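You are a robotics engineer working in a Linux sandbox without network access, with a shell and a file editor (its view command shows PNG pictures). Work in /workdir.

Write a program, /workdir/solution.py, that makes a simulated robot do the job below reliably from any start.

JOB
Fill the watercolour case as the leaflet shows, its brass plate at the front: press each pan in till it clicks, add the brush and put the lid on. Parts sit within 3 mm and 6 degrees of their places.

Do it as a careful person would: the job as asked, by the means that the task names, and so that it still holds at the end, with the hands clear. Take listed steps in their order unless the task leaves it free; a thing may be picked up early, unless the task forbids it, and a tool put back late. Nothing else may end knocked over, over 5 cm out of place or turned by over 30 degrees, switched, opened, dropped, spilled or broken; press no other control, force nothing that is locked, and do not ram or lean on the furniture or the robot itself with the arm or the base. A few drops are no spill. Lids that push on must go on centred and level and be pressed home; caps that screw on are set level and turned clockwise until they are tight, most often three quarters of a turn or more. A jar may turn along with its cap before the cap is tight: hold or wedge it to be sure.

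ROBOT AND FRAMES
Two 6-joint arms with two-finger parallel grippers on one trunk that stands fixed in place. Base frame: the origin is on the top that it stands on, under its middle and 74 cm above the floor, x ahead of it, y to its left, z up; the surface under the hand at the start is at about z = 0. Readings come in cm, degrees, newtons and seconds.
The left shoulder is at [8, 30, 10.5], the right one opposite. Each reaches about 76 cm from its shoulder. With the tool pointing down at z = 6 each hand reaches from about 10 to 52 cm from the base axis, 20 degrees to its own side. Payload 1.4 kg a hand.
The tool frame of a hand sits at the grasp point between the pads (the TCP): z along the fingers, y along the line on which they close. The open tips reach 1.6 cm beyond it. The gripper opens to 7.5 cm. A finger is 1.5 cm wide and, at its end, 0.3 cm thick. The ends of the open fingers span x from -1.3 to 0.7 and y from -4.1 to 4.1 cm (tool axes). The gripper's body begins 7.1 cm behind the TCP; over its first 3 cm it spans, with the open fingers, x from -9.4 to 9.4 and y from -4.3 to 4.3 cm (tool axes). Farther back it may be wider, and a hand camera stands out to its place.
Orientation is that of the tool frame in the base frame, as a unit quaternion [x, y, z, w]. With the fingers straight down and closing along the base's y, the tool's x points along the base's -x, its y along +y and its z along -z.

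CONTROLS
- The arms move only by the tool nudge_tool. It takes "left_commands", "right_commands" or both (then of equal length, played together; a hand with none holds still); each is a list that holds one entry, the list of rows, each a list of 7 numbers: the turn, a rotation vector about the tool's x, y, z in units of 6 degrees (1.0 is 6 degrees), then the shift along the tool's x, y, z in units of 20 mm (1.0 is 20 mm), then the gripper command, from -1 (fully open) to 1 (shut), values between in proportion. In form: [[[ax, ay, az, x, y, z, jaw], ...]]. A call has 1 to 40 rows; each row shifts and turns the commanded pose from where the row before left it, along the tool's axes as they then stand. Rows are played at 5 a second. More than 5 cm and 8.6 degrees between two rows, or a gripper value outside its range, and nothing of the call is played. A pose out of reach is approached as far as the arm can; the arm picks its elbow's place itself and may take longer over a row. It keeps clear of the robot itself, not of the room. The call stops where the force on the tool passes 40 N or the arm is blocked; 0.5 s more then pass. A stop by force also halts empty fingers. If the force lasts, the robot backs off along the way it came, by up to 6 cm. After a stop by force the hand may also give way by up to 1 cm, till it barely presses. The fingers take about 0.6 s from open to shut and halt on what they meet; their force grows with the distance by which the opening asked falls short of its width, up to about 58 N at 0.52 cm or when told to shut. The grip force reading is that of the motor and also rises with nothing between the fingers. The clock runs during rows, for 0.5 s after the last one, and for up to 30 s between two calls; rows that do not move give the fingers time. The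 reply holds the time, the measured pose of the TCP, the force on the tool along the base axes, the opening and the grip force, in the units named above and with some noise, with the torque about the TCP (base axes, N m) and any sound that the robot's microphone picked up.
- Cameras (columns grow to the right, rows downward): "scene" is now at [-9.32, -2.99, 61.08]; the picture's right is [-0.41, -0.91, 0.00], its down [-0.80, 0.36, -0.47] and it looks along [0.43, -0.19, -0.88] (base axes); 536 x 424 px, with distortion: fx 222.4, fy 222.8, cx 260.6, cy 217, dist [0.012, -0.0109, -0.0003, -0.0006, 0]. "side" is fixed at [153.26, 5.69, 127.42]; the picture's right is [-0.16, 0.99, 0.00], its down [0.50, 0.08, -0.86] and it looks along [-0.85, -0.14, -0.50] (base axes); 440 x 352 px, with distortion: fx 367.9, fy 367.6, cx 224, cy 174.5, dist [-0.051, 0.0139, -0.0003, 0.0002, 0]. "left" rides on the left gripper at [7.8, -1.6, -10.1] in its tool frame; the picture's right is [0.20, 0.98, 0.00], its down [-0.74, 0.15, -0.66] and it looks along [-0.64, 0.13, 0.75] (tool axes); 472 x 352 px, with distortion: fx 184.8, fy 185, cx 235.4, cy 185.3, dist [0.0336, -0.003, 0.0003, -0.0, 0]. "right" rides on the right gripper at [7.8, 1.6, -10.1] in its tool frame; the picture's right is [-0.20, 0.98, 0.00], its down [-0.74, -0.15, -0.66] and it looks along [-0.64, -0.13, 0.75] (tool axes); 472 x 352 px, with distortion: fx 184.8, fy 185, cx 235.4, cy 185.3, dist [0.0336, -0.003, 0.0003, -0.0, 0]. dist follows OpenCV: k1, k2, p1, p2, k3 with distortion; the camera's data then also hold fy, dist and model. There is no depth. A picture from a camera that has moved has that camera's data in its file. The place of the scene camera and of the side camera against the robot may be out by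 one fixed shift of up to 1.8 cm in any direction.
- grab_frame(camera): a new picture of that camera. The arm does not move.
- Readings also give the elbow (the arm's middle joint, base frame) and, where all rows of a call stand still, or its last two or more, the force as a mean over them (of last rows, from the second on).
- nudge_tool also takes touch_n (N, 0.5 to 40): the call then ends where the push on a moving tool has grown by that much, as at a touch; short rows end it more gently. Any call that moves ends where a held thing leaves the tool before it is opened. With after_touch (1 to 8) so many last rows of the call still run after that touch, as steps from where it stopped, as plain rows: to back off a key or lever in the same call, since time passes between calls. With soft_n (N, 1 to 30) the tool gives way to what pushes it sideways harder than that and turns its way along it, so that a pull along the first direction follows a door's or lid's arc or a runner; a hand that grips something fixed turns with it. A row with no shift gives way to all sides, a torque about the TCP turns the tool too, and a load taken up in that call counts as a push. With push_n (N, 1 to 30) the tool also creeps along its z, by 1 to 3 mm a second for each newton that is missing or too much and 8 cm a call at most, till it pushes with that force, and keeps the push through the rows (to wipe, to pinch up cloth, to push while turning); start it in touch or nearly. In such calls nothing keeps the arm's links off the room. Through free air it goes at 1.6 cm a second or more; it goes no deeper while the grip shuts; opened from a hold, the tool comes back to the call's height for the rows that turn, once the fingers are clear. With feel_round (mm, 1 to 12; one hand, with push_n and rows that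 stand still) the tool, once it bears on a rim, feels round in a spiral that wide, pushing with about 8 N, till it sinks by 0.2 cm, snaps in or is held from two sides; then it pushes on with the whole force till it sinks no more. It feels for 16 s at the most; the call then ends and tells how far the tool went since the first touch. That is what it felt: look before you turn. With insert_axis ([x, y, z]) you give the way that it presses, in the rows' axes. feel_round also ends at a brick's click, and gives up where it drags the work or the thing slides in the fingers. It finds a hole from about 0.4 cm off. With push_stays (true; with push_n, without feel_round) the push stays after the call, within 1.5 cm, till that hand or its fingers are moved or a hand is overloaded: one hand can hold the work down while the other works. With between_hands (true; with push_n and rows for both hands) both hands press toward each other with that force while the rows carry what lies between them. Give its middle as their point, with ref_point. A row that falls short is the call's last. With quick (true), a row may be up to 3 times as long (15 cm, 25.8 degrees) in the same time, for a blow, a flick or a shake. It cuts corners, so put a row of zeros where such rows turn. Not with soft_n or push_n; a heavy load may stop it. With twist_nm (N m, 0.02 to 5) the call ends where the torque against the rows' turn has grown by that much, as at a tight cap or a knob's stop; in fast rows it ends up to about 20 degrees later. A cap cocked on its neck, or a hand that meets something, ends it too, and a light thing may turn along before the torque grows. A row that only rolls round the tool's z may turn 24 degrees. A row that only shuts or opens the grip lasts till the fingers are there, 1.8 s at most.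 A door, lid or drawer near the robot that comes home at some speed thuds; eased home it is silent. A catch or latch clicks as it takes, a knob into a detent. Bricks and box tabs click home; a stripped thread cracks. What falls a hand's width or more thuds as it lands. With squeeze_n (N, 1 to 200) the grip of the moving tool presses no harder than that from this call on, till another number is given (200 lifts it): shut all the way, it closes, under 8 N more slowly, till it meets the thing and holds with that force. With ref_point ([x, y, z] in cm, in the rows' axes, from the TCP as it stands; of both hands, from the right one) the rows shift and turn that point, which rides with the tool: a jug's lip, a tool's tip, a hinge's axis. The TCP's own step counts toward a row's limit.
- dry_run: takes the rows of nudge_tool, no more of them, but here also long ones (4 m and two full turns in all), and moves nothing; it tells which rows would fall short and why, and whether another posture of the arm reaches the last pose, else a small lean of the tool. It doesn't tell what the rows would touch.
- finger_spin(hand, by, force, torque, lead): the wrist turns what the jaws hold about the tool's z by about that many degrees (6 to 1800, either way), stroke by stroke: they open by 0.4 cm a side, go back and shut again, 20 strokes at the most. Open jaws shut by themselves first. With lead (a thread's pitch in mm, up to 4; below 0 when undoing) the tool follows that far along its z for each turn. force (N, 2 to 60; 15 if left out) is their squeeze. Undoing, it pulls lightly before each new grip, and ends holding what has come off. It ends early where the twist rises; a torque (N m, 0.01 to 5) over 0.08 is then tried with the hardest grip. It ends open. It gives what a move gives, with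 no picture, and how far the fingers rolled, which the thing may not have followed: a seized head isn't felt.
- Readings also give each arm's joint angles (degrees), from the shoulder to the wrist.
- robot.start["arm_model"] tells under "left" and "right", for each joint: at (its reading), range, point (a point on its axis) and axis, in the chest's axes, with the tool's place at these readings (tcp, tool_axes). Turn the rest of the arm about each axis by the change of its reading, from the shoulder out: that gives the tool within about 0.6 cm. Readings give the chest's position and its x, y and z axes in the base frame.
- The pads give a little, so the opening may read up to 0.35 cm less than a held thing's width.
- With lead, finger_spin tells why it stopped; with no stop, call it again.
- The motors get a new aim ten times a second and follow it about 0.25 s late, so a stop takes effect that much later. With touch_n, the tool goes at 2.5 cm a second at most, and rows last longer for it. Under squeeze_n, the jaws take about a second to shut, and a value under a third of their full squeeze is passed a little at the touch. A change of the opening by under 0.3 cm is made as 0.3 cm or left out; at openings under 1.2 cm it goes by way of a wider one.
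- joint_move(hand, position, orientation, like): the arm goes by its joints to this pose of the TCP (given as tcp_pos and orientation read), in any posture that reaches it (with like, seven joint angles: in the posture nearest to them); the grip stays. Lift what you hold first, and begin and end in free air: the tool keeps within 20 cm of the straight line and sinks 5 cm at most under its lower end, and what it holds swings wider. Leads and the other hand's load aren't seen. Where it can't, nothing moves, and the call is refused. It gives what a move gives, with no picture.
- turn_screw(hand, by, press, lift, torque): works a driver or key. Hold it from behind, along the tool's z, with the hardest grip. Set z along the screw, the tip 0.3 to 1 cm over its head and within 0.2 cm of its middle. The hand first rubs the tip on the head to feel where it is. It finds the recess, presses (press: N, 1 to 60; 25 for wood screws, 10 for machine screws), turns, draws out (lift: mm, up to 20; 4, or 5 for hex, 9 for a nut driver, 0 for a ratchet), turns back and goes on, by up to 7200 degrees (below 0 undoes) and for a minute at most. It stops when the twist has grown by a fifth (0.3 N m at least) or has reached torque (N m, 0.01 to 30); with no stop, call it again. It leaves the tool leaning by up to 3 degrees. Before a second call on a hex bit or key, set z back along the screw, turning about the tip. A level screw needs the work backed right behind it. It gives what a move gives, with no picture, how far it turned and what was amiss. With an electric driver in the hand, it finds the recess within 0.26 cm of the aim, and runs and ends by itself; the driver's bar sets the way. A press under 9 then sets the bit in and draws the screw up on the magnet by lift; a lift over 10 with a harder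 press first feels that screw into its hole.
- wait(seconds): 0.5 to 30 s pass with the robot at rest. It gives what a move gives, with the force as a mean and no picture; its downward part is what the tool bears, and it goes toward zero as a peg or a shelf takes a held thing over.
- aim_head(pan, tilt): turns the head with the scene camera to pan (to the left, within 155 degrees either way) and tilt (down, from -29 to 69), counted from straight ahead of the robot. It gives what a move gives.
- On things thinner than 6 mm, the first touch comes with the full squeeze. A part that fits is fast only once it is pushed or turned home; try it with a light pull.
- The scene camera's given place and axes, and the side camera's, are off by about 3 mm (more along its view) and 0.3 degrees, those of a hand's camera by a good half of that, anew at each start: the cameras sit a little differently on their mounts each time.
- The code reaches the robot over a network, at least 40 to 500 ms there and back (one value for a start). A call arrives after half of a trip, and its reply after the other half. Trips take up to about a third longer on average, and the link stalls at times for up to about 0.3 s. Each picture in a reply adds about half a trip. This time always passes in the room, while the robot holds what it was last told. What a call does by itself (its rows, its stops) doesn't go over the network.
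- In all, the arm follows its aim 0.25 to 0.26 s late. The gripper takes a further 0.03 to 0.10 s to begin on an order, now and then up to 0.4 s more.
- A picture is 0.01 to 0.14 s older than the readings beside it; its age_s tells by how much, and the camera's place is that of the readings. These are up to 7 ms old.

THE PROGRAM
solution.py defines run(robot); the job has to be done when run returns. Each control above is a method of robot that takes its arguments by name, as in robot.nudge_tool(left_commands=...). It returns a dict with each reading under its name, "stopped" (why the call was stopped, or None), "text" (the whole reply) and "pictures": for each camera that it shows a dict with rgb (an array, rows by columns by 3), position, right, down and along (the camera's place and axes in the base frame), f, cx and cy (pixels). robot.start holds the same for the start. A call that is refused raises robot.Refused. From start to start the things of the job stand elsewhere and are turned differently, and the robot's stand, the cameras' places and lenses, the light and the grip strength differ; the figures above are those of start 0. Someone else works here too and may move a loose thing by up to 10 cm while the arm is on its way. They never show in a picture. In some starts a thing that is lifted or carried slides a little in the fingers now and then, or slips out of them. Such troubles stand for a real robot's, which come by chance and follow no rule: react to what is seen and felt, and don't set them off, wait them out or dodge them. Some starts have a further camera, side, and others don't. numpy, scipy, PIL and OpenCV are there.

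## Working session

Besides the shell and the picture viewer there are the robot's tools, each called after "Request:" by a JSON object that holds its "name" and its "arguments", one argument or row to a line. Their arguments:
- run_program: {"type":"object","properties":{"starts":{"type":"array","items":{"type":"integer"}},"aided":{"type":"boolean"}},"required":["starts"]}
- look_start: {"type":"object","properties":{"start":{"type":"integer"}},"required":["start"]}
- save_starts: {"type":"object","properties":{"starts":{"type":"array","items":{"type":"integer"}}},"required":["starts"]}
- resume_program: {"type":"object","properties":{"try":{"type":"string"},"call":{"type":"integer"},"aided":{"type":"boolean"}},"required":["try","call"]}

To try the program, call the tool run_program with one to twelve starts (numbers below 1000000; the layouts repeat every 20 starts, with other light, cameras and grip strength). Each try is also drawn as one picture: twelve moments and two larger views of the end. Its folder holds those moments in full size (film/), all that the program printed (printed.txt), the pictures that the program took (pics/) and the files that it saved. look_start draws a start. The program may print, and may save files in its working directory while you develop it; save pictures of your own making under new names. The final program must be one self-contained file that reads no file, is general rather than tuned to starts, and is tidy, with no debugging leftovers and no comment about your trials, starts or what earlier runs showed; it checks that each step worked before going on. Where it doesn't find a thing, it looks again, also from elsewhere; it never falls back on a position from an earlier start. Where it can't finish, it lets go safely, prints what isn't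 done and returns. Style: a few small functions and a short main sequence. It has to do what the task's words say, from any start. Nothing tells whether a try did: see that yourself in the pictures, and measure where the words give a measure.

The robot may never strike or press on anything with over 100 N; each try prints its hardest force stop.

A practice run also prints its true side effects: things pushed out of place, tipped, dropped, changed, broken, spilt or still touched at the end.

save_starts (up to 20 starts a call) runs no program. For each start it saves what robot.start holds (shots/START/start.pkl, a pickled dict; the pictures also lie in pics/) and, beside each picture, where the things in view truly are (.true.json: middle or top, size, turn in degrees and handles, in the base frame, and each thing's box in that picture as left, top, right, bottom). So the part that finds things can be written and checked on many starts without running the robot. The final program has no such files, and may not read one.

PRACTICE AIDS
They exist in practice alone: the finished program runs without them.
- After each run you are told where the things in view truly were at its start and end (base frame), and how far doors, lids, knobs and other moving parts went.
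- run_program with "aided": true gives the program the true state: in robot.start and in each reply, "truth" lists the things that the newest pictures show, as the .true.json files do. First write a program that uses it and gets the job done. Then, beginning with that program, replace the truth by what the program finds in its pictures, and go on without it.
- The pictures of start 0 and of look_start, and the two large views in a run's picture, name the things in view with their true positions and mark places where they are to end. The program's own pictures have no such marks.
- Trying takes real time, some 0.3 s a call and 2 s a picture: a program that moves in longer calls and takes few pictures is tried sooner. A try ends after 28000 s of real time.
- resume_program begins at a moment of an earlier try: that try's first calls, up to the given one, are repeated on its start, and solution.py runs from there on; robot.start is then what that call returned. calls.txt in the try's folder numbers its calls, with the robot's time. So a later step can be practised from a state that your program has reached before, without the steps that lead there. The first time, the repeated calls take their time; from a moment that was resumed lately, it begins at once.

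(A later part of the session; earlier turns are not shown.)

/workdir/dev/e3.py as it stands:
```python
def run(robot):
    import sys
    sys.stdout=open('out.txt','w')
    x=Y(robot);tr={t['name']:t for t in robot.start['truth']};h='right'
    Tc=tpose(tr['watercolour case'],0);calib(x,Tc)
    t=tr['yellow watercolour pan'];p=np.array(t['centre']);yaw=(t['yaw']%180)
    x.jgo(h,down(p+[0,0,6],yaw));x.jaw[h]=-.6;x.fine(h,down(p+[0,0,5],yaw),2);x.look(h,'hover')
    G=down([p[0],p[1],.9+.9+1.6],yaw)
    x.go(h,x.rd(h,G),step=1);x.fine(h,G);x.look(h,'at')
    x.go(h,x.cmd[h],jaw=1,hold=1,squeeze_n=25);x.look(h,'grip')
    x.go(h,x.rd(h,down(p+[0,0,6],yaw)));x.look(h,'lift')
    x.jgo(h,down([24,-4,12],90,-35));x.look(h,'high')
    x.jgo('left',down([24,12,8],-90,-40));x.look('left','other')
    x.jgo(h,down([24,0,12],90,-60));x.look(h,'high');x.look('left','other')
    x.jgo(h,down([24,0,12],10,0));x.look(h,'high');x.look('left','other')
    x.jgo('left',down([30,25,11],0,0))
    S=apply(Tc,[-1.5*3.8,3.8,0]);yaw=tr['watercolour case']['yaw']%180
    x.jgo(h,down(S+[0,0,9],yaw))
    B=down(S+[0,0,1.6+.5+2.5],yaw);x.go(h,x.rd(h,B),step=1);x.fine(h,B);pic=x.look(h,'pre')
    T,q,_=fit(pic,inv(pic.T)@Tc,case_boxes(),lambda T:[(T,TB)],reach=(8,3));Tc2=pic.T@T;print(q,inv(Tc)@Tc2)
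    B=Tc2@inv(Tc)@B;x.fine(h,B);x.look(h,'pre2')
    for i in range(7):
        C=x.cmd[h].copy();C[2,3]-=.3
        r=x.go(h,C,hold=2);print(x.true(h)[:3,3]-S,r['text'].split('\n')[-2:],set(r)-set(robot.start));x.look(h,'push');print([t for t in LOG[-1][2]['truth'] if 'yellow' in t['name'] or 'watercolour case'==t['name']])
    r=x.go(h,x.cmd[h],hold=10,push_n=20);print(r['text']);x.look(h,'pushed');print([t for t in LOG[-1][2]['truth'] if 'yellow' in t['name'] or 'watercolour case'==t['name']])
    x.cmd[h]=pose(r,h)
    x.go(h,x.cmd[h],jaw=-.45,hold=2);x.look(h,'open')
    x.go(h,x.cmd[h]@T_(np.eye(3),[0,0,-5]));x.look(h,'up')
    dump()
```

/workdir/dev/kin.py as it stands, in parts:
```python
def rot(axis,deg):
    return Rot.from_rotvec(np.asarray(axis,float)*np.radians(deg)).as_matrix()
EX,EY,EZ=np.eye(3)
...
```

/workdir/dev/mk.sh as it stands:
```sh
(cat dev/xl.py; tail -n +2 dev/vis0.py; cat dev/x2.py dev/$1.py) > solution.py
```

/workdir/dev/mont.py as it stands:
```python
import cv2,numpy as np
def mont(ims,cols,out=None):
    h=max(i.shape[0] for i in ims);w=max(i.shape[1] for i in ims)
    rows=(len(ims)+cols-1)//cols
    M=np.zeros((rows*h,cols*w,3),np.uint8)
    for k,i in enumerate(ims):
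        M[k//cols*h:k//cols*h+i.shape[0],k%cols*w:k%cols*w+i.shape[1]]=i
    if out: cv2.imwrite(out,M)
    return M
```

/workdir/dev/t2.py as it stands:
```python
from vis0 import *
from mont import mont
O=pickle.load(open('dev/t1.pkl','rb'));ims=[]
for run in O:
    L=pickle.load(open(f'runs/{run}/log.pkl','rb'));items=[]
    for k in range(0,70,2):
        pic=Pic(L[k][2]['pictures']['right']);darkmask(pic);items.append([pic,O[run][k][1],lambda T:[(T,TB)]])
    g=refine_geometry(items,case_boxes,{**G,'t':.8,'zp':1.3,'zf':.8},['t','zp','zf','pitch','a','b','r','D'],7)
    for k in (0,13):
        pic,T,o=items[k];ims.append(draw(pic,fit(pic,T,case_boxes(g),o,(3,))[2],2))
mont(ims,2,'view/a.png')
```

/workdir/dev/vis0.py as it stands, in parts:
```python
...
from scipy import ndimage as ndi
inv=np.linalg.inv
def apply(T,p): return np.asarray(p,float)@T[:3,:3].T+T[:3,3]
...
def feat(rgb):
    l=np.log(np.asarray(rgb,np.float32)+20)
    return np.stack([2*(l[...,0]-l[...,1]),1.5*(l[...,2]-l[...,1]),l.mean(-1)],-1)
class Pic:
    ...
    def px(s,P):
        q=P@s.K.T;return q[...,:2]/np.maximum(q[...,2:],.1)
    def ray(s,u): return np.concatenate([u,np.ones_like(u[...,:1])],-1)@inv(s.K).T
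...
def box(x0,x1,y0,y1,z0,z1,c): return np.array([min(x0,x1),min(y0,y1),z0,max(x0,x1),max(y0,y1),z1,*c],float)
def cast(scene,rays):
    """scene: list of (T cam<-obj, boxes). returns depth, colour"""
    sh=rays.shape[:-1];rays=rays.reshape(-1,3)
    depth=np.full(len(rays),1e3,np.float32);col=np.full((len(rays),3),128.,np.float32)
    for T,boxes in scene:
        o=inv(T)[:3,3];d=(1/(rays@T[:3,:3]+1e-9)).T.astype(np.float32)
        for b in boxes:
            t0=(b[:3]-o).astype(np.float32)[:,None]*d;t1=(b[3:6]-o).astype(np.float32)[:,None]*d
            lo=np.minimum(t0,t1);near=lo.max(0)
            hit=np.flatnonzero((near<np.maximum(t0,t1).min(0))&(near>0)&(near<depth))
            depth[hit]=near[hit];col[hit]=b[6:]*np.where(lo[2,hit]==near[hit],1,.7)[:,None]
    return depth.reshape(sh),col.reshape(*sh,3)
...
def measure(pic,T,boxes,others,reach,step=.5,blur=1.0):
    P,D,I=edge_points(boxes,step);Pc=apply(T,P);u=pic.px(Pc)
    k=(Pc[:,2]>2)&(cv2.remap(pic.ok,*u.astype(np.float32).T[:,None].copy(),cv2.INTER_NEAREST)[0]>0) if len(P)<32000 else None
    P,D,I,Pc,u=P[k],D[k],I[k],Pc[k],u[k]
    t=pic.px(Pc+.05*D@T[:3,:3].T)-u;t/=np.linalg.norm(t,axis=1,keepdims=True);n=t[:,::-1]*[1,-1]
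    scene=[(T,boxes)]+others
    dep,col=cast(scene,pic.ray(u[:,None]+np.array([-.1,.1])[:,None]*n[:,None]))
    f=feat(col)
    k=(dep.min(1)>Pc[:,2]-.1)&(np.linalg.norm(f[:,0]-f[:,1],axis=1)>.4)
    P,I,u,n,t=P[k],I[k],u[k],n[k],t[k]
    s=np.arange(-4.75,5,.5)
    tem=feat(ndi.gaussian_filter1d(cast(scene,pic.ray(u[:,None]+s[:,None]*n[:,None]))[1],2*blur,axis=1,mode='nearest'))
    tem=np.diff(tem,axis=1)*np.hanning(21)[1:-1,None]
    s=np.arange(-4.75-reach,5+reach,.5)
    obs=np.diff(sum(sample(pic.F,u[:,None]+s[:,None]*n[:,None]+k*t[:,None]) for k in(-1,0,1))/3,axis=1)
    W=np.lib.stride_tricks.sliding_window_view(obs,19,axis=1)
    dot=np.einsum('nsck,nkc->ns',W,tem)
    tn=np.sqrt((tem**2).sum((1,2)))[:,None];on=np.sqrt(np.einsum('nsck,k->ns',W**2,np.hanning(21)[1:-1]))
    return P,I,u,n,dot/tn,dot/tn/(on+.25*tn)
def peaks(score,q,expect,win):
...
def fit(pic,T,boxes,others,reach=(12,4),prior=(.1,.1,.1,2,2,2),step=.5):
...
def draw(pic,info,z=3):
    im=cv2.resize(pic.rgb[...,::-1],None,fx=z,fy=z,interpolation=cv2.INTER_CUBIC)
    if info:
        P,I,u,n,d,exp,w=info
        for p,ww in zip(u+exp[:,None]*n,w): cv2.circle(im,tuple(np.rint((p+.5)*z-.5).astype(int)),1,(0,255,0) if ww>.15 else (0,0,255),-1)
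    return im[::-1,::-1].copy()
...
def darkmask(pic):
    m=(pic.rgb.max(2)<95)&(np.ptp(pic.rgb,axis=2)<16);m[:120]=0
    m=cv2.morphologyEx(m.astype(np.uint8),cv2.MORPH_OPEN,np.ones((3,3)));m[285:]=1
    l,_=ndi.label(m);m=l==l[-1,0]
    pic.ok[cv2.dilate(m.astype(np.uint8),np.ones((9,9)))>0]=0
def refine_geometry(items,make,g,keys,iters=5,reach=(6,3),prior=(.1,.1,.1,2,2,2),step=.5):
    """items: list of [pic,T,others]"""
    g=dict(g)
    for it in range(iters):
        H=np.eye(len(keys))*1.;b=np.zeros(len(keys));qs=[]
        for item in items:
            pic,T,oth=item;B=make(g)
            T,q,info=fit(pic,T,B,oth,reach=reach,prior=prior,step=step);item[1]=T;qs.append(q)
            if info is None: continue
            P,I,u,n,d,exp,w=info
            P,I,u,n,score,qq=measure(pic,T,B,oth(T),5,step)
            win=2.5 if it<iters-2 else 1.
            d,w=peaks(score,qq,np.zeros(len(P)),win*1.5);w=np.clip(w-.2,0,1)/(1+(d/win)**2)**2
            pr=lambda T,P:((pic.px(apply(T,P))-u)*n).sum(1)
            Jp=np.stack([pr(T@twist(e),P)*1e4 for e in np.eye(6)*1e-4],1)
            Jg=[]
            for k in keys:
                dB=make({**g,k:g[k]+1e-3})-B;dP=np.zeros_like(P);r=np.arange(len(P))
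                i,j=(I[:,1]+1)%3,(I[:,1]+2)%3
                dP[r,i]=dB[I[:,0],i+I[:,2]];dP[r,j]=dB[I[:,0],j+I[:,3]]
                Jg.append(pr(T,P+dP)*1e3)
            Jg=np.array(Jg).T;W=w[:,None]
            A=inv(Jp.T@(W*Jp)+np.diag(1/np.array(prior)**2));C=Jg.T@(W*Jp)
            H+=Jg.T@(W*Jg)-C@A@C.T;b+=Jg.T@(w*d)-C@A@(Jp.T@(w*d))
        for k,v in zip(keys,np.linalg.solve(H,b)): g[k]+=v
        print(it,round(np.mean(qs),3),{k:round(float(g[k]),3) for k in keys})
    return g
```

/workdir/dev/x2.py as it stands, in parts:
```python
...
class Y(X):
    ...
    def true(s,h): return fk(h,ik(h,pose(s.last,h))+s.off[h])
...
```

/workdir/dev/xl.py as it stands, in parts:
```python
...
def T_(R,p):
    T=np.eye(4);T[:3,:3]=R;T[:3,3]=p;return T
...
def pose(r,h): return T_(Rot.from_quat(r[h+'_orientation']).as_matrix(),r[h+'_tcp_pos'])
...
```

```bash
cd /workdir; cat runs/005_start10/out.txt | sed -e 's/ q \[[^]]*\]//' -e "s/'size': \[[^]]*\], //g" -e 's/watercolour //g' | grep -v '^left_\|^chest\|^head' | cut -c1-260; cat > dev/show.py <<'E'
import sys,pickle,cv2,numpy as np
from mont import mont
L=pickle.load(open(f'runs/{sys.argv[1]}/log.pkl','rb'));z=float(sys.argv[2]);cols=int(sys.argv[3]);x,y,w,h=eval(sys.argv[4]);ims=[]
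for k in eval(sys.argv[5]):
    tag,c,g,_=L[k];im=g['pictures'][c]['rgb'][...,::-1]
    if c in('left','right'): im=im[::-1,::-1]
    im=cv2.resize(np.ascontiguousarray(im[y:y+h,x:x+w]),None,fx=z,fy=z,interpolation=cv2.INTER_CUBIC)
    cv2.putText(im,f'{k} {tag[0]}',(5,20),0,.7,(0,255,255),2);ims.append(im)
mont(ims,cols,'view/a.png')
E
python3 dev/show.py 005_start10 2 3 100,60,300,230 "[3,4,5,6,8,10,12,14,22]"
```

```text
jgo t 1.5 right pos [ 33.84 -16.79   8.95] err [ 0.04 -0.19 -0.05] rot [-0.23  0.8  -0.23] F [4.6, 2.3, 1.9] gap 7.49 0.0 None [] 
off 0.7944954128440367 [-0.14  0.39 -0.34  0.97  1.26  1.35]
jgo t 4.9 right pos [ 36.74 -16.52   9.07] err [-0.18 -0.41  0.1 ] rot [0.16 0.14 0.72] F [-2.7, -2.0, -1.0] gap 7.49 0.1 None [] 
off 0.7866666666666666 [-0.3   0.49 -0.56  1.2   1.26  1.28]
jgo t 10.0 right pos [ 31.79 -16.08   8.95] err [ 0.03  0.02 -0.11] rot [ 0.37  0.04 -0.71] F [3.2, 1.8, 1.8] gap 7.49 0.1 None [] 
off 0.791095890410959 [-0.17  0.46 -0.49  1.15  1.35  1.32]
jgo t 18.0 right pos [26.14  6.19  8.26] err [ 0.05 -0.23  0.34] rot [ 0.12 -0.4   0.55] F [-3.9, -9.4, -2.7] gap 7.49 0.1 None [] 
fine t 19.2 right pos [26.04  6.34  6.74] err [ 0.08 -0.01  0.77] rot [ 0.24 -1.07  0.66] F [0.3, -0.3, 1.6] gap 6.0 0.1 None [] 
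   miss [-0.05 -0.08 -0.18] [ 0.01 -0.18  0.72 -0.43 -0.01 -0.08]
fine t 20.3 right pos [25.95  6.25  6.62] err [ 0.   -0.23  0.18] rot [-0.29 -0.16  0.07] F [-1.6, -4.7, -1.9] gap 6.0 0.1 None [] 
   miss [-0.14 -0.17 -0.29] [ 0.02  0.54 -0.11  0.51 -0.03  0.32]
go t 22.3 right pos [26.16  6.38  3.49] err [ 0.07 -0.04  0.07] rot [0.02 0.17 0.07] F [1.8, 3.7, 0.4] gap 6.0 0.0 None [] 
fine t 23.4 right pos [25.93  6.29  3.29] err [ 0.11 -0.16 -0.21] rot [0.   0.84 0.22] F [1.8, 2.8, 1.0] gap 6.0 0.0 None [] 
   miss [-0.15 -0.13 -0.12] [0.14 0.11 0.19 0.21 0.11 0.12]
fine t 24.6 right pos [26.2   6.55  3.31] err [-0.25 -0.43 -0.79] rot [-0.5   1.5   0.15] F [2.5, 4.0, 0.0] gap 6.0 0.1 None [] 
   miss [ 0.11  0.13 -0.11] [-0.08 -0.    0.19 -0.58 -0.1  -0.25]
fine t 25.7 right pos [25.99  6.38  3.48] err [-0.12 -0.32 -0.77] rot [-0.9   0.94 -0.19] F [0.1, -1.0, -0.9] gap 6.0 0.0 None [] 
   miss [-0.1  -0.04  0.06] [ 0.06  0.02 -0.15  0.35 -0.04  0.13]
go t 28.1 right pos [25.95  6.44  3.58] err [-0.16 -0.26 -0.67] rot [-0.9   0.94 -0.02] F [0.2, 0.1, -0.3] gap 4.33 26.3 None [] 
go t 29.6 right pos [25.94  6.22  7.11] err [-0.15 -0.2  -0.81] rot [-0.48  0.65  0.24] F [-0.3, -1.6, -2.7] gap 4.33 25.8 None [] 
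jgo t 32.8 right pos [24.   -3.65 12.05] err [ 0.14 -0.1  -0.16] rot [-0.05  0.9   0.56] F [2.2, 2.5, 0.6] gap 4.33 25.8 None [] 
jgo t 37.9 left pos [24.1  12.16  8.01] err [0.1  0.16 0.01] rot [-0.15  0.49 -0.89] F [-0.3, -0.3, 0.3] gap 7.49 0.0 None [] 
jgo t 40.3 right pos [23.84  0.27 12.1 ] err [ 0.09  0.01 -0.25] rot [0.24 0.74 0.26] F [2.9, 2.5, 1.8] gap 4.33 25.8 None [] 
jgo t 45.8 right pos [23.76  0.15 12.15] err [-0.02 -0.26  0.06] rot [-0.21  0.06  0.14] F [-1.8, -4.0, -1.8] gap 4.33 26.2 None [] 
jgo t 51.7 left pos [29.87 25.02 10.82] err [-0.13  0.02 -0.18] rot [ 0.23 -0.11  1.03] F [-2.8, 0.1, -1.5] gap 7.49 0.0 None [] 
jgo t 55.7 right pos [ 35.91 -10.48   9.37] err [-0.11  0.13  0.42] rot [ 0.45 -0.03  0.01] F [-1.1, -0.2, -0.3] gap 4.33 25.4 None [] 
go t 57.4 right pos [ 35.97 -10.54   5.3 ] err [-0.05  0.07  0.74] rot [ 0.61 -0.2   0.25] F [0.2, 1.4, 0.6] gap 4.33 25.4 None [] 
fine t 58.6 right pos [ 36.16 -10.68   4.6 ] err [0.11 0.02 0.79] rot [ 0.66 -0.29  0.01] F [-0.1, 0.1, 0.6] gap 4.33 25.3 None [] 
   miss [ 0.14 -0.07  0.04] [-0.22  0.02 -0.14  0.03 -0.06 -0.45]
fine t 59.7 right pos [ 35.93 -10.62   4.38] err [ 0.16 -0.11  0.62] rot [ 0.7  -0.31  0.04] F [1.7, -0.5, 1.8] gap 4.33 26.2 None [] 
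   miss [-0.09 -0.01 -0.18] [ 0.03 -0.02  0.44 -0.41 -0.03  0.37]
fine t 60.9 right pos [ 35.88 -10.65   4.58] err [-0.11 -0.25  0.24] rot [0.24 0.17 0.64] F [-4.3, -3.7, -1.0] gap 4.33 25.7 None [] 
   miss [-0.14 -0.04  0.03] [ 0.1   0.24 -0.34  0.68  0.03  0.02]
0.7166666666666667 [[ 1.   -0.    0.   -0.16]
 [ 0.    1.   -0.   -0.11]
 [-0.    0.    1.   -0.03]
 [ 0.    0.    0.    1.  ]]
fine t 62.5 right pos [ 35.97 -10.52   4.41] err [ 0.23 -0.08 -0.18] rot [-0.43  0.09 -0.09] F [3.9, 1.4, 0.2] gap 4.33 25.8 None [] 
   miss [ 0.09 -0.09 -0.14] [-0.17  0.17  0.08 -0.21  0.07  0.02]
fine t 63.6 right pos [ 35.73 -10.44   4.51] err [-0.09 -0.42 -0.74] rot [-0.79  1.08  0.02] F [0.1, 0.1, -2.5] gap 4.33 26.3 None [] 
   miss [-0.15 -0.01 -0.03] [ 0.12  0.13 -0.07  0.33 -0.    0.22]
fine t 64.8 right pos [ 35.94 -10.52   4.54] err [ 0.05 -0.   -0.2 ] rot [-0.29  0.57  0.48] F [2.3, 3.2, -0.9] gap 4.33 25.1 None [] 
   miss [ 0.06 -0.09 -0.01] [-0.2  -0.05  0.07 -0.08 -0.05 -0.01]
go t 66.6 right pos [ 35.9  -10.52   4.37] err [ 0.01 -0.   -0.07] rot [-0.29  0.57  0.48] F [2.6, 2.7, 1.7] gap 4.33 25.3 None [] 
[-0.11  0.09  4.41] ['chest axes: [[1.0, 0.0, 0.0], [0.0, 1.0, 0.0], [0.0, 0.0, 1.0]]', 'head pan, tilt: [-11.6, 60.7]'] {'left_mean force', 'right_mean force', "right joints allow a turn about the tool's z of"}
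[{'name': 'case', 'centre': [31.8, -16.6, 1.9], 'yaw': -94.0, 'tilt': 0, 'foot_top_z': [0.0, 3.8]}, {'name': 'yellow pan', 'centre': [35.9, -10.8, 2.6], 'yaw': -94.0, 'tilt': 0, 'foot_top_z': [1.7, 3.6]}]
go t 68.3 right pos [ 35.9  -10.53   4.36] err [ 0.01 -0.01  0.22] rot [-0.06  0.32  0.48] F [4.4, 3.4, 2.9] gap 4.33 26.0 None [] 
[-0.12  0.08  4.4 ] ['chest axes: [[1.0, 0.0, 0.0], [0.0, 1.0, 0.0], [0.0, 0.0, 1.0]]', 'head pan, tilt: [-11.6, 60.7]'] {'left_mean force', 'right_mean force', "right joints allow a turn about the tool's z of"}
[{'name': 'case', 'centre': [31.8, -16.6, 1.9], 'yaw': -94.0, 'tilt': 0, 'foot_top_z': [0.0, 3.8]}, {'name': 'yellow pan', 'centre': [35.9, -10.8, 2.7], 'yaw': -94.0, 'tilt': 1, 'foot_top_z': [1.7, 3.6]}]
go t 70.1 right pos [ 35.91 -10.53   4.34] err [ 0.02 -0.01  0.5 ] rot [-0.05  0.32  0.56] F [3.3, 3.4, 4.5] gap 4.33 25.3 None [] 
[-0.11  0.08  4.38] ['chest axes: [[1.0, 0.0, 0.0], [0.0, 1.0, 0.0], [0.0, 0.0, 1.0]]', 'head pan, tilt: [-11.6, 60.7]'] {'left_mean force', 'right_mean force', "right joints allow a turn about the tool's z of"}
[{'name': 'case', 'centre': [31.8, -16.6, 1.9], 'yaw': -94.0, 'tilt': 0, 'foot_top_z': [0.0, 3.8]}, {'name': 'yellow pan', 'centre': [35.9, -10.8, 2.7], 'yaw': -94.0, 'tilt': 1, 'foot_top_z': [1.7, 3.6]}]
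go t 71.8 right pos [ 35.9  -10.52   4.33] err [ 0.01 -0.    0.79] rot [-0.06  0.32  0.48] F [4.1, 2.5, 4.3] gap 4.33 25.6 None [] 
[-0.12  0.09  4.37] ['chest axes: [[1.0, 0.0, 0.0001], [0.0, 1.0, 0.0], [-0.0001, 0.0, 1.0]]', 'head pan, tilt: [-11.6, 60.7]'] {'left_mean force', 'right_mean force', "right joints allow a turn about the tool's z of"}
[{'name': 'case', 'centre': [31.8, -16.6, 1.9], 'yaw': -94.0, 'tilt': 0, 'foot_top_z': [0.0, 3.8]}, {'name': 'yellow pan', 'centre': [35.9, -10.8, 2.7], 'yaw': -94.0, 'tilt': 1, 'foot_top_z': [1.7, 3.6]}]
go t 73.6 right pos [ 35.88 -10.52   4.32] err [-0.01 -0.    1.08] rot [0.18 0.24 0.39] F [2.6, 3.0, 7.6] gap 4.33 25.5 None [] 
[-0.13  0.09  4.36] ['chest axes: [[1.0, 0.0, 0.0001], [0.0, 1.0, 0.0], [-0.0001, 0.0, 1.0]]', 'head pan, tilt: [-11.6, 60.7]'] {'left_mean force', 'right_mean force', "right joints allow a turn about the tool's z of"}
[{'name': 'case', 'centre': [31.8, -16.6, 1.9], 'yaw': -94.0, 'tilt': 0, 'foot_top_z': [0.0, 3.8]}, {'name': 'yellow pan', 'centre': [35.9, -10.8, 2.7], 'yaw': -94.0, 'tilt': 1, 'foot_top_z': [1.7, 3.6]}]
go t 75.3 right pos [ 35.89 -10.56   4.31] err [ 0.   -0.04  1.37] rot [0.34 0.07 0.39] F [1.3, 2.5, 8.3] gap 4.33 25.2 None [] 
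[-0.13  0.05  4.35] ['chest axes: [[1.0, 0.0, 0.0001], [0.0, 1.0, 0.0], [-0.0001, 0.0, 1.0]]', 'head pan, tilt: [-11.6, 60.7]'] {'left_mean force', 'right_mean force', "right joints allow a turn about the tool's z of"}
[{'name': 'case', 'centre': [31.8, -16.6, 1.9], 'yaw': -94.0, 'tilt': 0, 'foot_top_z': [0.0, 3.8]}, {'name': 'yellow pan', 'centre': [35.9, -10.8, 2.7], 'yaw': -94.0, 'tilt': 1, 'foot_top_z': [1.7, 3.7]}]
go t 77.0 right pos [ 35.89 -10.56   4.3 ] err [ 0.   -0.04  1.66] rot [ 0.42 -0.01  0.39] F [2.3, 1.5, 9.2] gap 4.33 25.5 None [] 
[-0.13  0.05  4.34] ['chest axes: [[1.0, 0.0, 0.0001], [0.0, 1.0, 0.0], [-0.0001, 0.0, 1.0]]', 'head pan, tilt: [-11.6, 60.7]'] {'left_mean force', 'right_mean force', "right joints allow a turn about the tool's z of"}
[{'name': 'case', 'centre': [31.8, -16.6, 1.9], 'yaw': -94.0, 'tilt': 0, 'foot_top_z': [0.0, 3.8]}, {'name': 'yellow pan', 'centre': [35.9, -10.8, 2.7], 'yaw': -94.0, 'tilt': 1, 'foot_top_z': [1.7, 3.7]}]
go t 80.4 right pos [ 35.96 -10.68   3.83] err [ 0.07 -0.16  1.19] rot [ 1.55 -0.19  0.12] F [-0.7, -0.1, 15.2] gap 4.33 26.3 None [] 
time_s: 80.4
right_tcp_pos: [35.96, -10.68, 3.83]
right_orientation: [-0.693, 0.72, 0.003, 0.029]
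right_contact_force: [-0.7, -0.1, 15.2]
right_mean force: [1.33, 1.53, 16.35]
right_moment: [0.21, 0.25, 0.0]
right_finger_gap: 4.33
right_finger_force: 26.3
right_joint angles: [38.0, 23.7, 0.0, 95.3, 57.7, 89.4, -49.9]
right_elbow: [15.89, -22.19, 34.7]
right joints allow a turn about the tool's z of: [180.0, -60.0]
[{'name': 'case', 'centre': [31.8, -16.6, 1.9], 'yaw': -94.0, 'tilt': 0, 'foot_top_z': [0.0, 3.8]}, {'name': 'yellow pan', 'centre': [36.1, -10.9, 2.5], 'yaw': -93.0, 'tilt': 9, 'foot_top_z': [1.3, 3.6]}]
go t 82.3 right pos [ 36.07 -10.62   3.26] err [ 0.11  0.06 -0.57] rot [ 0.32 -0.17 -0.  ] F [-1.2, 0.1, 13.9] gap 5.43 0.1 None [] 
go t 83.9 right pos [ 35.56 -10.93   5.05] err [-0.21 -0.03 -3.77] rot [-1.6   1.16 -0.07] F [-1.7, -1.6, -2.1] gap 5.43 0.0 None [] 
```

View /workdir/view/a.png

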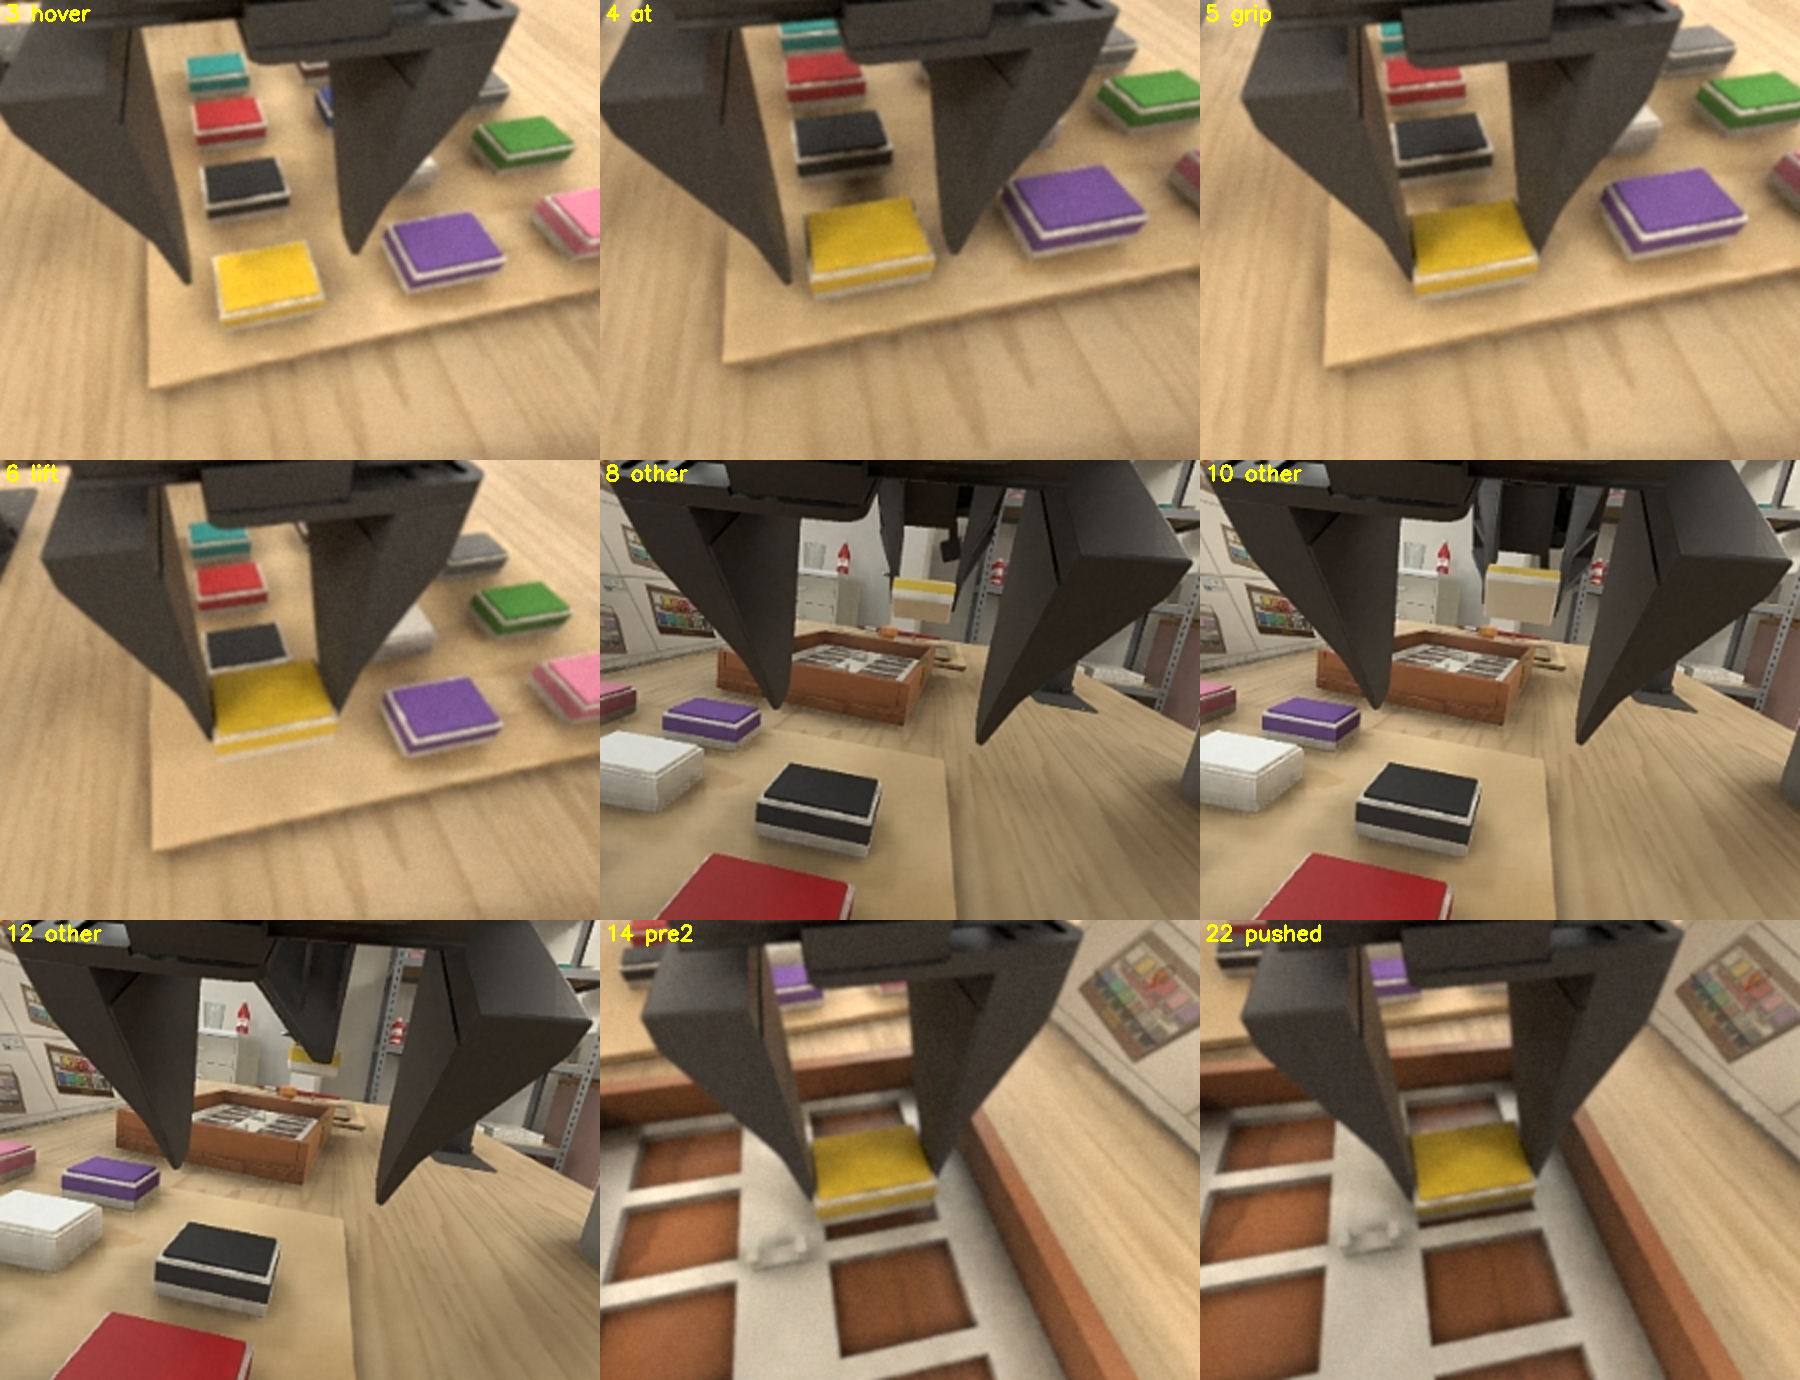

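```bash
cd /workdir; python3 - <<'E'
import re
s=open('dev/vis0.py').read()
s=s.replace("""    l=np.log(np.asarray(rgb,np.float32)+20)
    return np.stack([2*(l[...,0]-l[...,1]),1.5*(l[...,2]-l[...,1]),l.mean(-1)],-1)""","""    return np.asarray(rgb,np.float32)@np.float32([[2,-2,0],[0,-1.5,1.5],[1/3,1/3,1/3]]).T/130""")
s=s.replace("np.linalg.norm(f[:,0]-f[:,1],axis=1)>.4","np.linalg.norm(f[:,0]-f[:,1],axis=1)>.3")
s=s.replace("(on+.25*tn)","(on+.15*tn)").replace("1,.7)[:,None]","1,SIDE)[:,None]")
s=s.replace("inv=np.linalg.inv","inv=np.linalg.inv;SIDE=.62")
s+='''
PAINT=dict(white=(215,212,205),yellow=(220,175,30),orange=(225,100,30),red=(185,35,40),pink=(220,115,160),purple=(105,55,150),blue=(35,65,150),teal=(30,145,140),green=(55,135,45),brown=(105,58,35),grey=(120,120,122),black=(35,35,36))
PG=dict(a=1.5,b=2.2,z0=.8,z1=1.72,zt=1.75,ia=.15,ib=.15,H=1.9)
PLASTIC=(215,210,205);BOARD=(195,165,120)
def pan_boxes(c,g=PG):
    a,b=g['a'],g['b'];c=PAINT[c]
    return np.array([box(-a,a,-b,b,0,g['z0'],PLASTIC),box(-a,a,-b,b,g['z0'],g['zt']-.02,c),box(-a,a,-b,b,g['zt']-.02,g['zt'],PLASTIC),box(-a+g['ia'],a-g['ia'],-b+g['ib'],b-g['ib'],g['zt'],g['H'],c)])
'''
open('dev/vis0.py','w').write(s)
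E
sed -i "s/{\*\*G,'t':.8,'zp':1.3,'zf':.8}/G/; s/'D'\],7/'D'],4/; s/reach=(6,3)/reach=(3,)/" dev/t2.py; python3 dev/t2.py | cut -c1-150
cat > dev/t4.py <<'E'
from vis0 import *
from mont import mont
import json
items={};ims=[]
BB=np.array([box(-200,200,-200,200,-1,0,BOARD)])
src=[]
for s in range(20):
    d=pickle.load(open(f'shots/{s}/start.pkl','rb'));src.append((d['pictures']['left'],json.load(open(f'shots/{s}/pics/000_left.true.json'))['things']))
L=pickle.load(open('runs/005_start10/log.pkl','rb'))
for k in (8,10,12): src.append((L[k][2]['pictures']['left'],L[k][2]['truth']))
allit=[]
for p,tr in src:
    pic=Pic(p);darkmask(pic)
    for t in tr:
        c=t['name'].split()[0]
        if c not in('blue','green','purple','red','teal','orange') or t['centre'][2]>2.1: continue
        T=inv(pic.T)@T_(rot(EZ,t['yaw']),[*t['centre'][:2],.9]);u=pic.px(T[:3,3])
        if not(35<u[0]<440 and 30<u[1]<200 and np.linalg.norm(T[:3,3])<23 and pic.ok[int(u[1]),int(u[0])]): continue
        T,q,info=fit(pic,T,pan_boxes(c),lambda T:[(T,BB)],reach=(20,6,3),step=.2,prior=(.05,.05,.05,1,1,1))
        if q>.6: allit.append([pic,T,lambda T:[(T,BB)],c])
        if len(ims)<12:
            u=pic.px(T[:3,3]);im=draw(pic,info,5)[::-1,::-1];ims.append(cv2.getRectSubPix(im,(400,400),tuple(u*5))[::-1,::-1].copy());cv2.putText(ims[-1],f'{q:.2f}',(5,25),0,.8,(0,255,255),2)
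mont(ims,4,'view/a.png');print(len(allit))
for c in ('blue','green','purple','orange'):
    it=[i[:3] for i in allit if i[3]==c];print(c,len(it))
    if it: refine_geometry(it,lambda g:pan_boxes(c,g),PG,['a','z0','zt','ia','ib','H'],4,reach=(3,),step=.2,prior=(.05,.05,.05,1,1,1))
E
python3 dev/t4.py
```

```text
0 0.814 {'t': 0.768, 'zp': 1.612, 'zf': 1.343, 'pitch': 3.802, 'a': 3.015, 'b': 4.425, 'r': 3.804, 'D': 8.798}
1 0.82 {'t': 0.762, 'zp': 1.612, 'zf': 1.369, 'pitch': 3.802, 'a': 3.011, 'b': 4.422, 'r': 3.804, 'D': 8.798}
2 0.817 {'t': 0.757, 'zp': 1.607, 'zf': 1.384, 'pitch': 3.805, 'a': 3.014, 'b': 4.423, 'r': 3.807, 'D': 8.798}
3 0.816 {'t': 0.755, 'zp': 1.603, 'zf': 1.404, 'pitch': 3.807, 'a': 3.014, 'b': 4.421, 'r': 3.807, 'D': 8.798}
0 0.836 {'t': 0.769, 'zp': 1.578, 'zf': 1.309, 'pitch': 3.803, 'a': 3.08, 'b': 4.461, 'r': 3.799, 'D': 8.785}
1 0.856 {'t': 0.762, 'zp': 1.573, 'zf': 1.329, 'pitch': 3.804, 'a': 3.081, 'b': 4.461, 'r': 3.799, 'D': 8.781}
2 0.855 {'t': 0.759, 'zp': 1.572, 'zf': 1.357, 'pitch': 3.808, 'a': 3.084, 'b': 4.462, 'r': 3.803, 'D': 8.782}
3 0.854 {'t': 0.758, 'zp': 1.571, 'zf': 1.386, 'pitch': 3.809, 'a': 3.084, 'b': 4.461, 'r': 3.804, 'D': 8.783}
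3
blue 1
0 0.996 {'a': 1.512, 'z0': 0.759, 'zt': 1.624, 'ia': 0.149, 'ib': 0.141, 'H': 1.814}
1 0.993 {'a': 1.514, 'z0': 0.678, 'zt': 1.57, 'ia': 0.144, 'ib': 0.151, 'H': 1.814}
2 0.986 {'a': 1.52, 'z0': 0.615, 'zt': 1.5, 'ia': 0.142, 'ib': 0.135, 'H': 1.741}
3 0.982 {'a': 1.527, 'z0': 0.555, 'zt': 1.428, 'ia': 0.141, 'ib': 0.12, 'H': 1.664}
green 0
purple 0
orange 2
0 0.948 {'a': 1.494, 'z0': 0.804, 'zt': 1.757, 'ia': 0.14, 'ib': 0.154, 'H': 1.93}
1 0.947 {'a': 1.488, 'z0': 0.794, 'zt': 1.741, 'ia': 0.138, 'ib': 0.158, 'H': 1.916}
2 0.948 {'a': 1.486, 'z0': 0.806, 'zt': 1.745, 'ia': 0.137, 'ib': 0.161, 'H': 1.92}
3 0.948 {'a': 1.485, 'z0': 0.808, 'zt': 1.745, 'ia': 0.137, 'ib': 0.161, 'H': 1.921}
```

View /workdir/view/a.png

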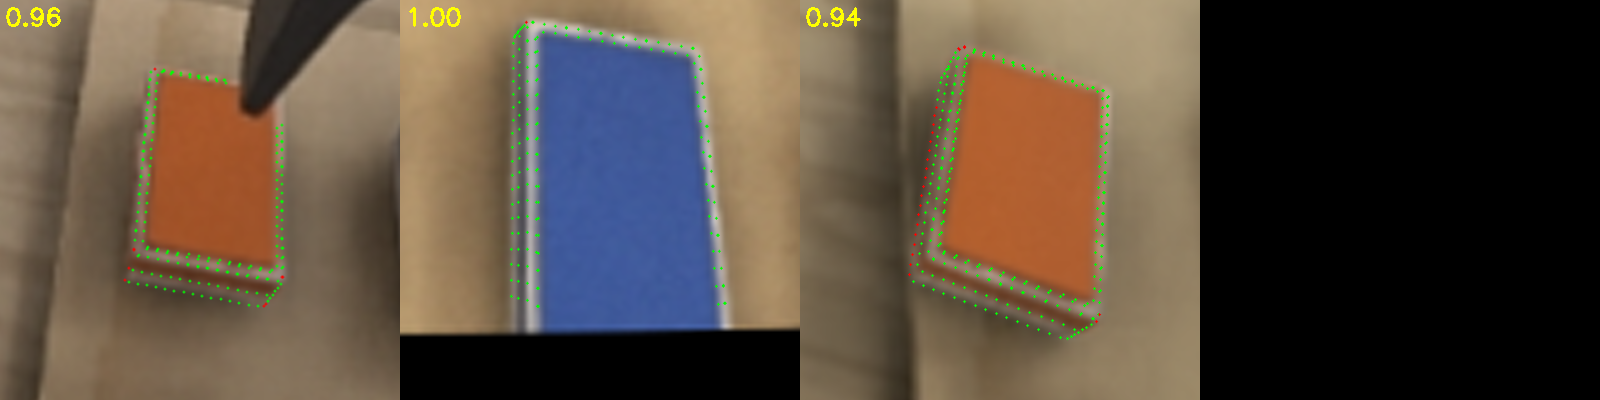

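```bash
cd /workdir; cat > dev/t5.py <<'E'
from vis0 import *
from mont import mont
ims=[]
for h in('left','right'):
    A=[]
    for s in range(20):
        d=pickle.load(open(f'shots/{s}/start.pkl','rb'));pic=Pic(d['pictures'][h]);A.append(pic.rgb)
        if s==0: M=inv(pose(d,h))@pic.T;print(h,M)
    # spread of finger tip between starts
    im=cv2.resize((255*(A[0][130:,40:430,::-1]/255)**.6).astype(np.uint8),None,fx=3,fy=3,interpolation=cv2.INTER_CUBIC)
    for x in range(50,430,25): cv2.line(im,((x-40)*3+1,0),((x-40)*3+1,700),(255,255,0),1);cv2.putText(im,str(x),((x-40)*3,12),0,.45,(0,0,255),1)
    for y in range(150,352,25): cv2.line(im,(0,(y-130)*3+1),(1200,(y-130)*3+1),(255,255,0),1);cv2.putText(im,str(y),(0,(y-130)*3),0,.45,(0,0,255),1)
    ims.append(im)
mont(ims,1,'view/a.png')
E
python3 dev/t5.py
```

```text
left [[  0.2   -0.74  -0.64   7.87]
 [  0.98   0.15   0.13  -1.57]
 [  0.    -0.66   0.75 -10.12]
 [  0.     0.     0.     1.  ]]
right [[ -0.2   -0.74  -0.64   7.8 ]
 [  0.98  -0.15  -0.13   1.54]
 [  0.    -0.66   0.75 -10.12]
 [  0.     0.     0.     1.  ]]
```

View /workdir/view/a.png

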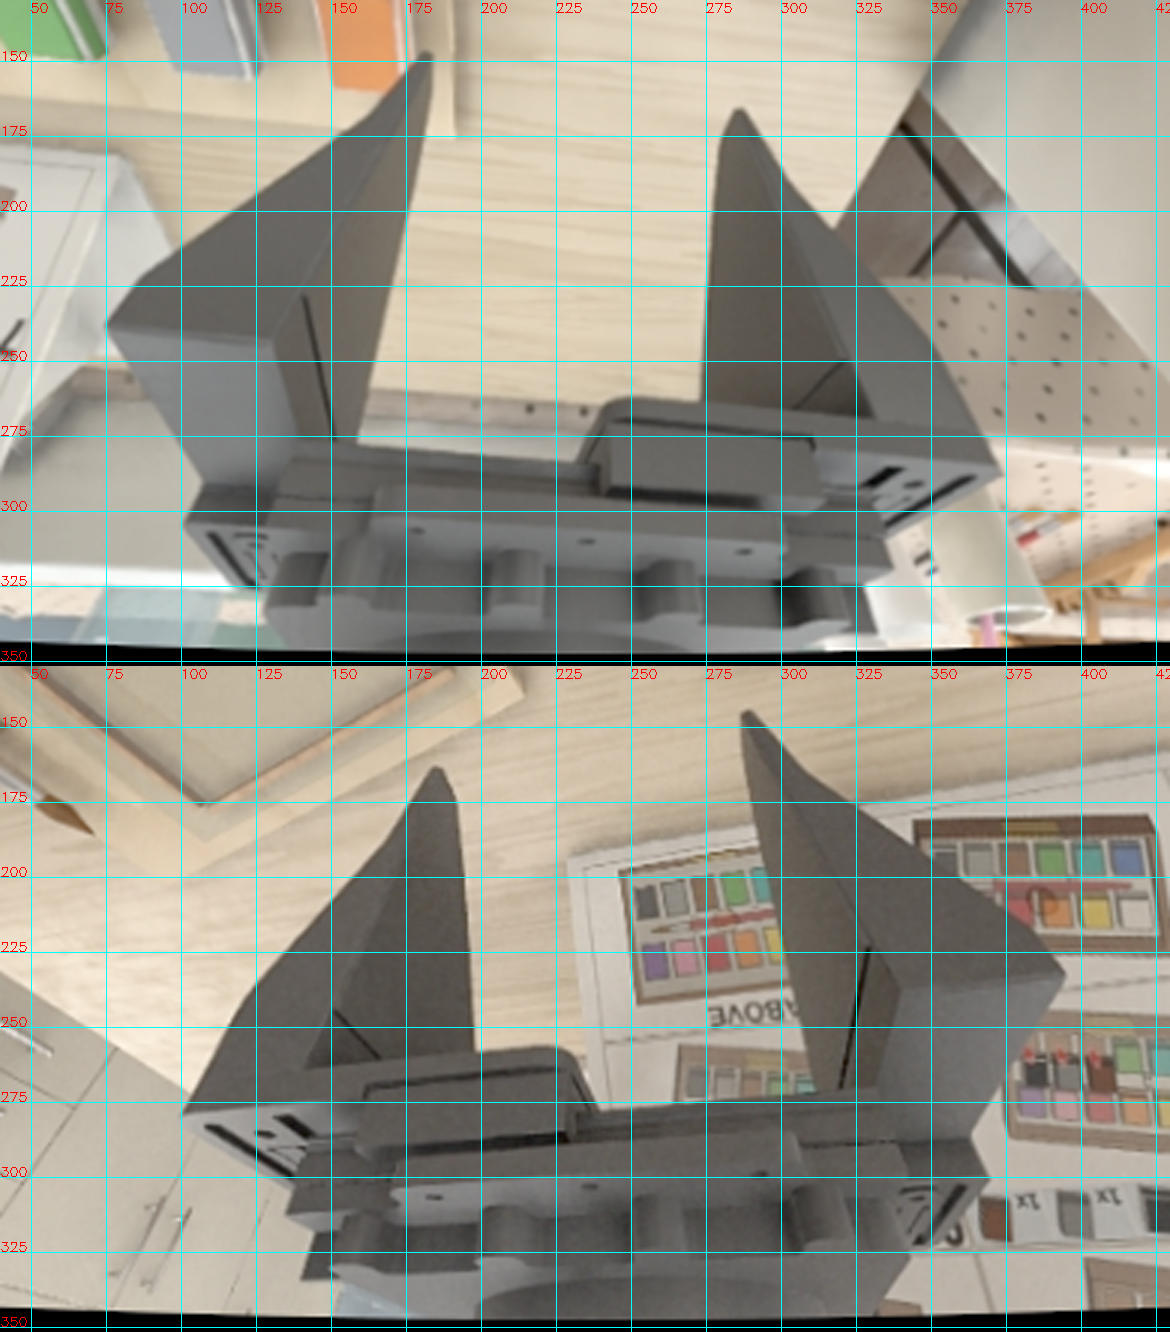

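```bash
cd /workdir; cat > dev/t6.py <<'E'
from vis0 import *
d=pickle.load(open(f'shots/0/start.pkl','rb'));pic=Pic(d['pictures']['right']);M=inv(pose(d,'right'))@pic.T
o=M[:3,3]
def bp(u,n,p0):
    r=M[:3,:3]@pic.ray(np.array(u,float));return o+r*((np.array(p0)-o)@n)/(r@n)
for y,pts,outer in((3.75,[(287.5,144.5),(287,150),(289,165),(314,272),(329,222),(339,237)],[(291,145),(309,166),(385,216),(395,233)]),(-3.75,[(185,163),(191,174),(198,258),(151,244),(142,263)],[(182,164),(168,187),(121,241),(101,278)])):
    P=[bp(u,EY,[0,y,0]) for u in pts];print(np.array(P))
    n=np.cross(P[-1]-P[0],EY);print('outer',np.array([bp(u,n,P[0]) for u in outer]))
# tip position over starts
for h in('left','right'):
  out=[]
  for s in range(20):
    d=pickle.load(open(f'shots/{s}/start.pkl','rb'));pic=Pic(d['pictures'][h]);g=pic.rgb.max(2).astype(float)
    cx=(181,286) if h=='left' else (185,289);row=[]
    for c in cx:
        w=g[130:185,c-10:c+10];m=w<(np.median(w[:8])+np.percentile(w,3))/2;l,_=ndi.label(m);m=l==np.bincount(l[-1][l[-1]>0]).argmax() if (l[-1]>0).any() else m
        ys,xs=np.nonzero(m);k=ys<ys.min()+3;row+=[xs[k].mean()+c-10,ys.min()+130]
    out.append(row)
  print(h,np.array(out).round().astype(int).T)
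E
python3 dev/t6.py
```

```text
[[ 1.03  3.75  1.23]
 [ 0.46  3.75  1.46]
 [-0.45  3.75  0.87]
 [-3.49  3.75 -5.42]
 [ 1.85  3.75 -5.95]
 [ 2.08  3.75 -6.72]]
outer [[ 1.05  3.94  1.04]
 [ 1.46  4.2  -2.04]
 [ 1.99  5.49 -6.08]
 [ 2.09  5.34 -6.8 ]]
[[ 0.92 -3.75  1.39]
 [-0.25 -3.75  1.54]
 [-4.21 -3.75 -3.43]
 [ 1.22 -3.75 -5.54]
 [ 1.31 -3.75 -6.47]]
outer [[ 0.93 -3.97  1.32]
 [ 1.06 -4.24 -1.35]
 [ 1.25 -5.43 -5.19]
 [ 1.34 -5.36 -6.95]]
left [[181 182 183 185 182 180 182 179 182 184 181 181 180 185 180 183 179 187 183 181]
 [147 148 147 148 145 148 149 147 148 146 150 146 146 148 146 150 145 146 149 148]
 [286 285 289 289 288 286 285 286 285 288 284 285 286 290 287 286 285 289 287 288]
 [166 166 166 166 164 167 167 166 167 165 167 165 165 166 165 168 164 165 167 166]]
right [[185 184 184 182 182 181 181 182 185 183 184 184 185 183 190 184 179 184 183 183]
 [164 166 167 166 168 163 162 167 166 163 167 165 166 168 161 167 166 164 165 166]
 [289 288 292 288 288 290 290 287 291 288 289 285 291 286 289 286 285 289 287 286]
 [145 147 140 146 149 144 142 148 147 144 148 147 146 149 141 149 131 145 145 148]]
```

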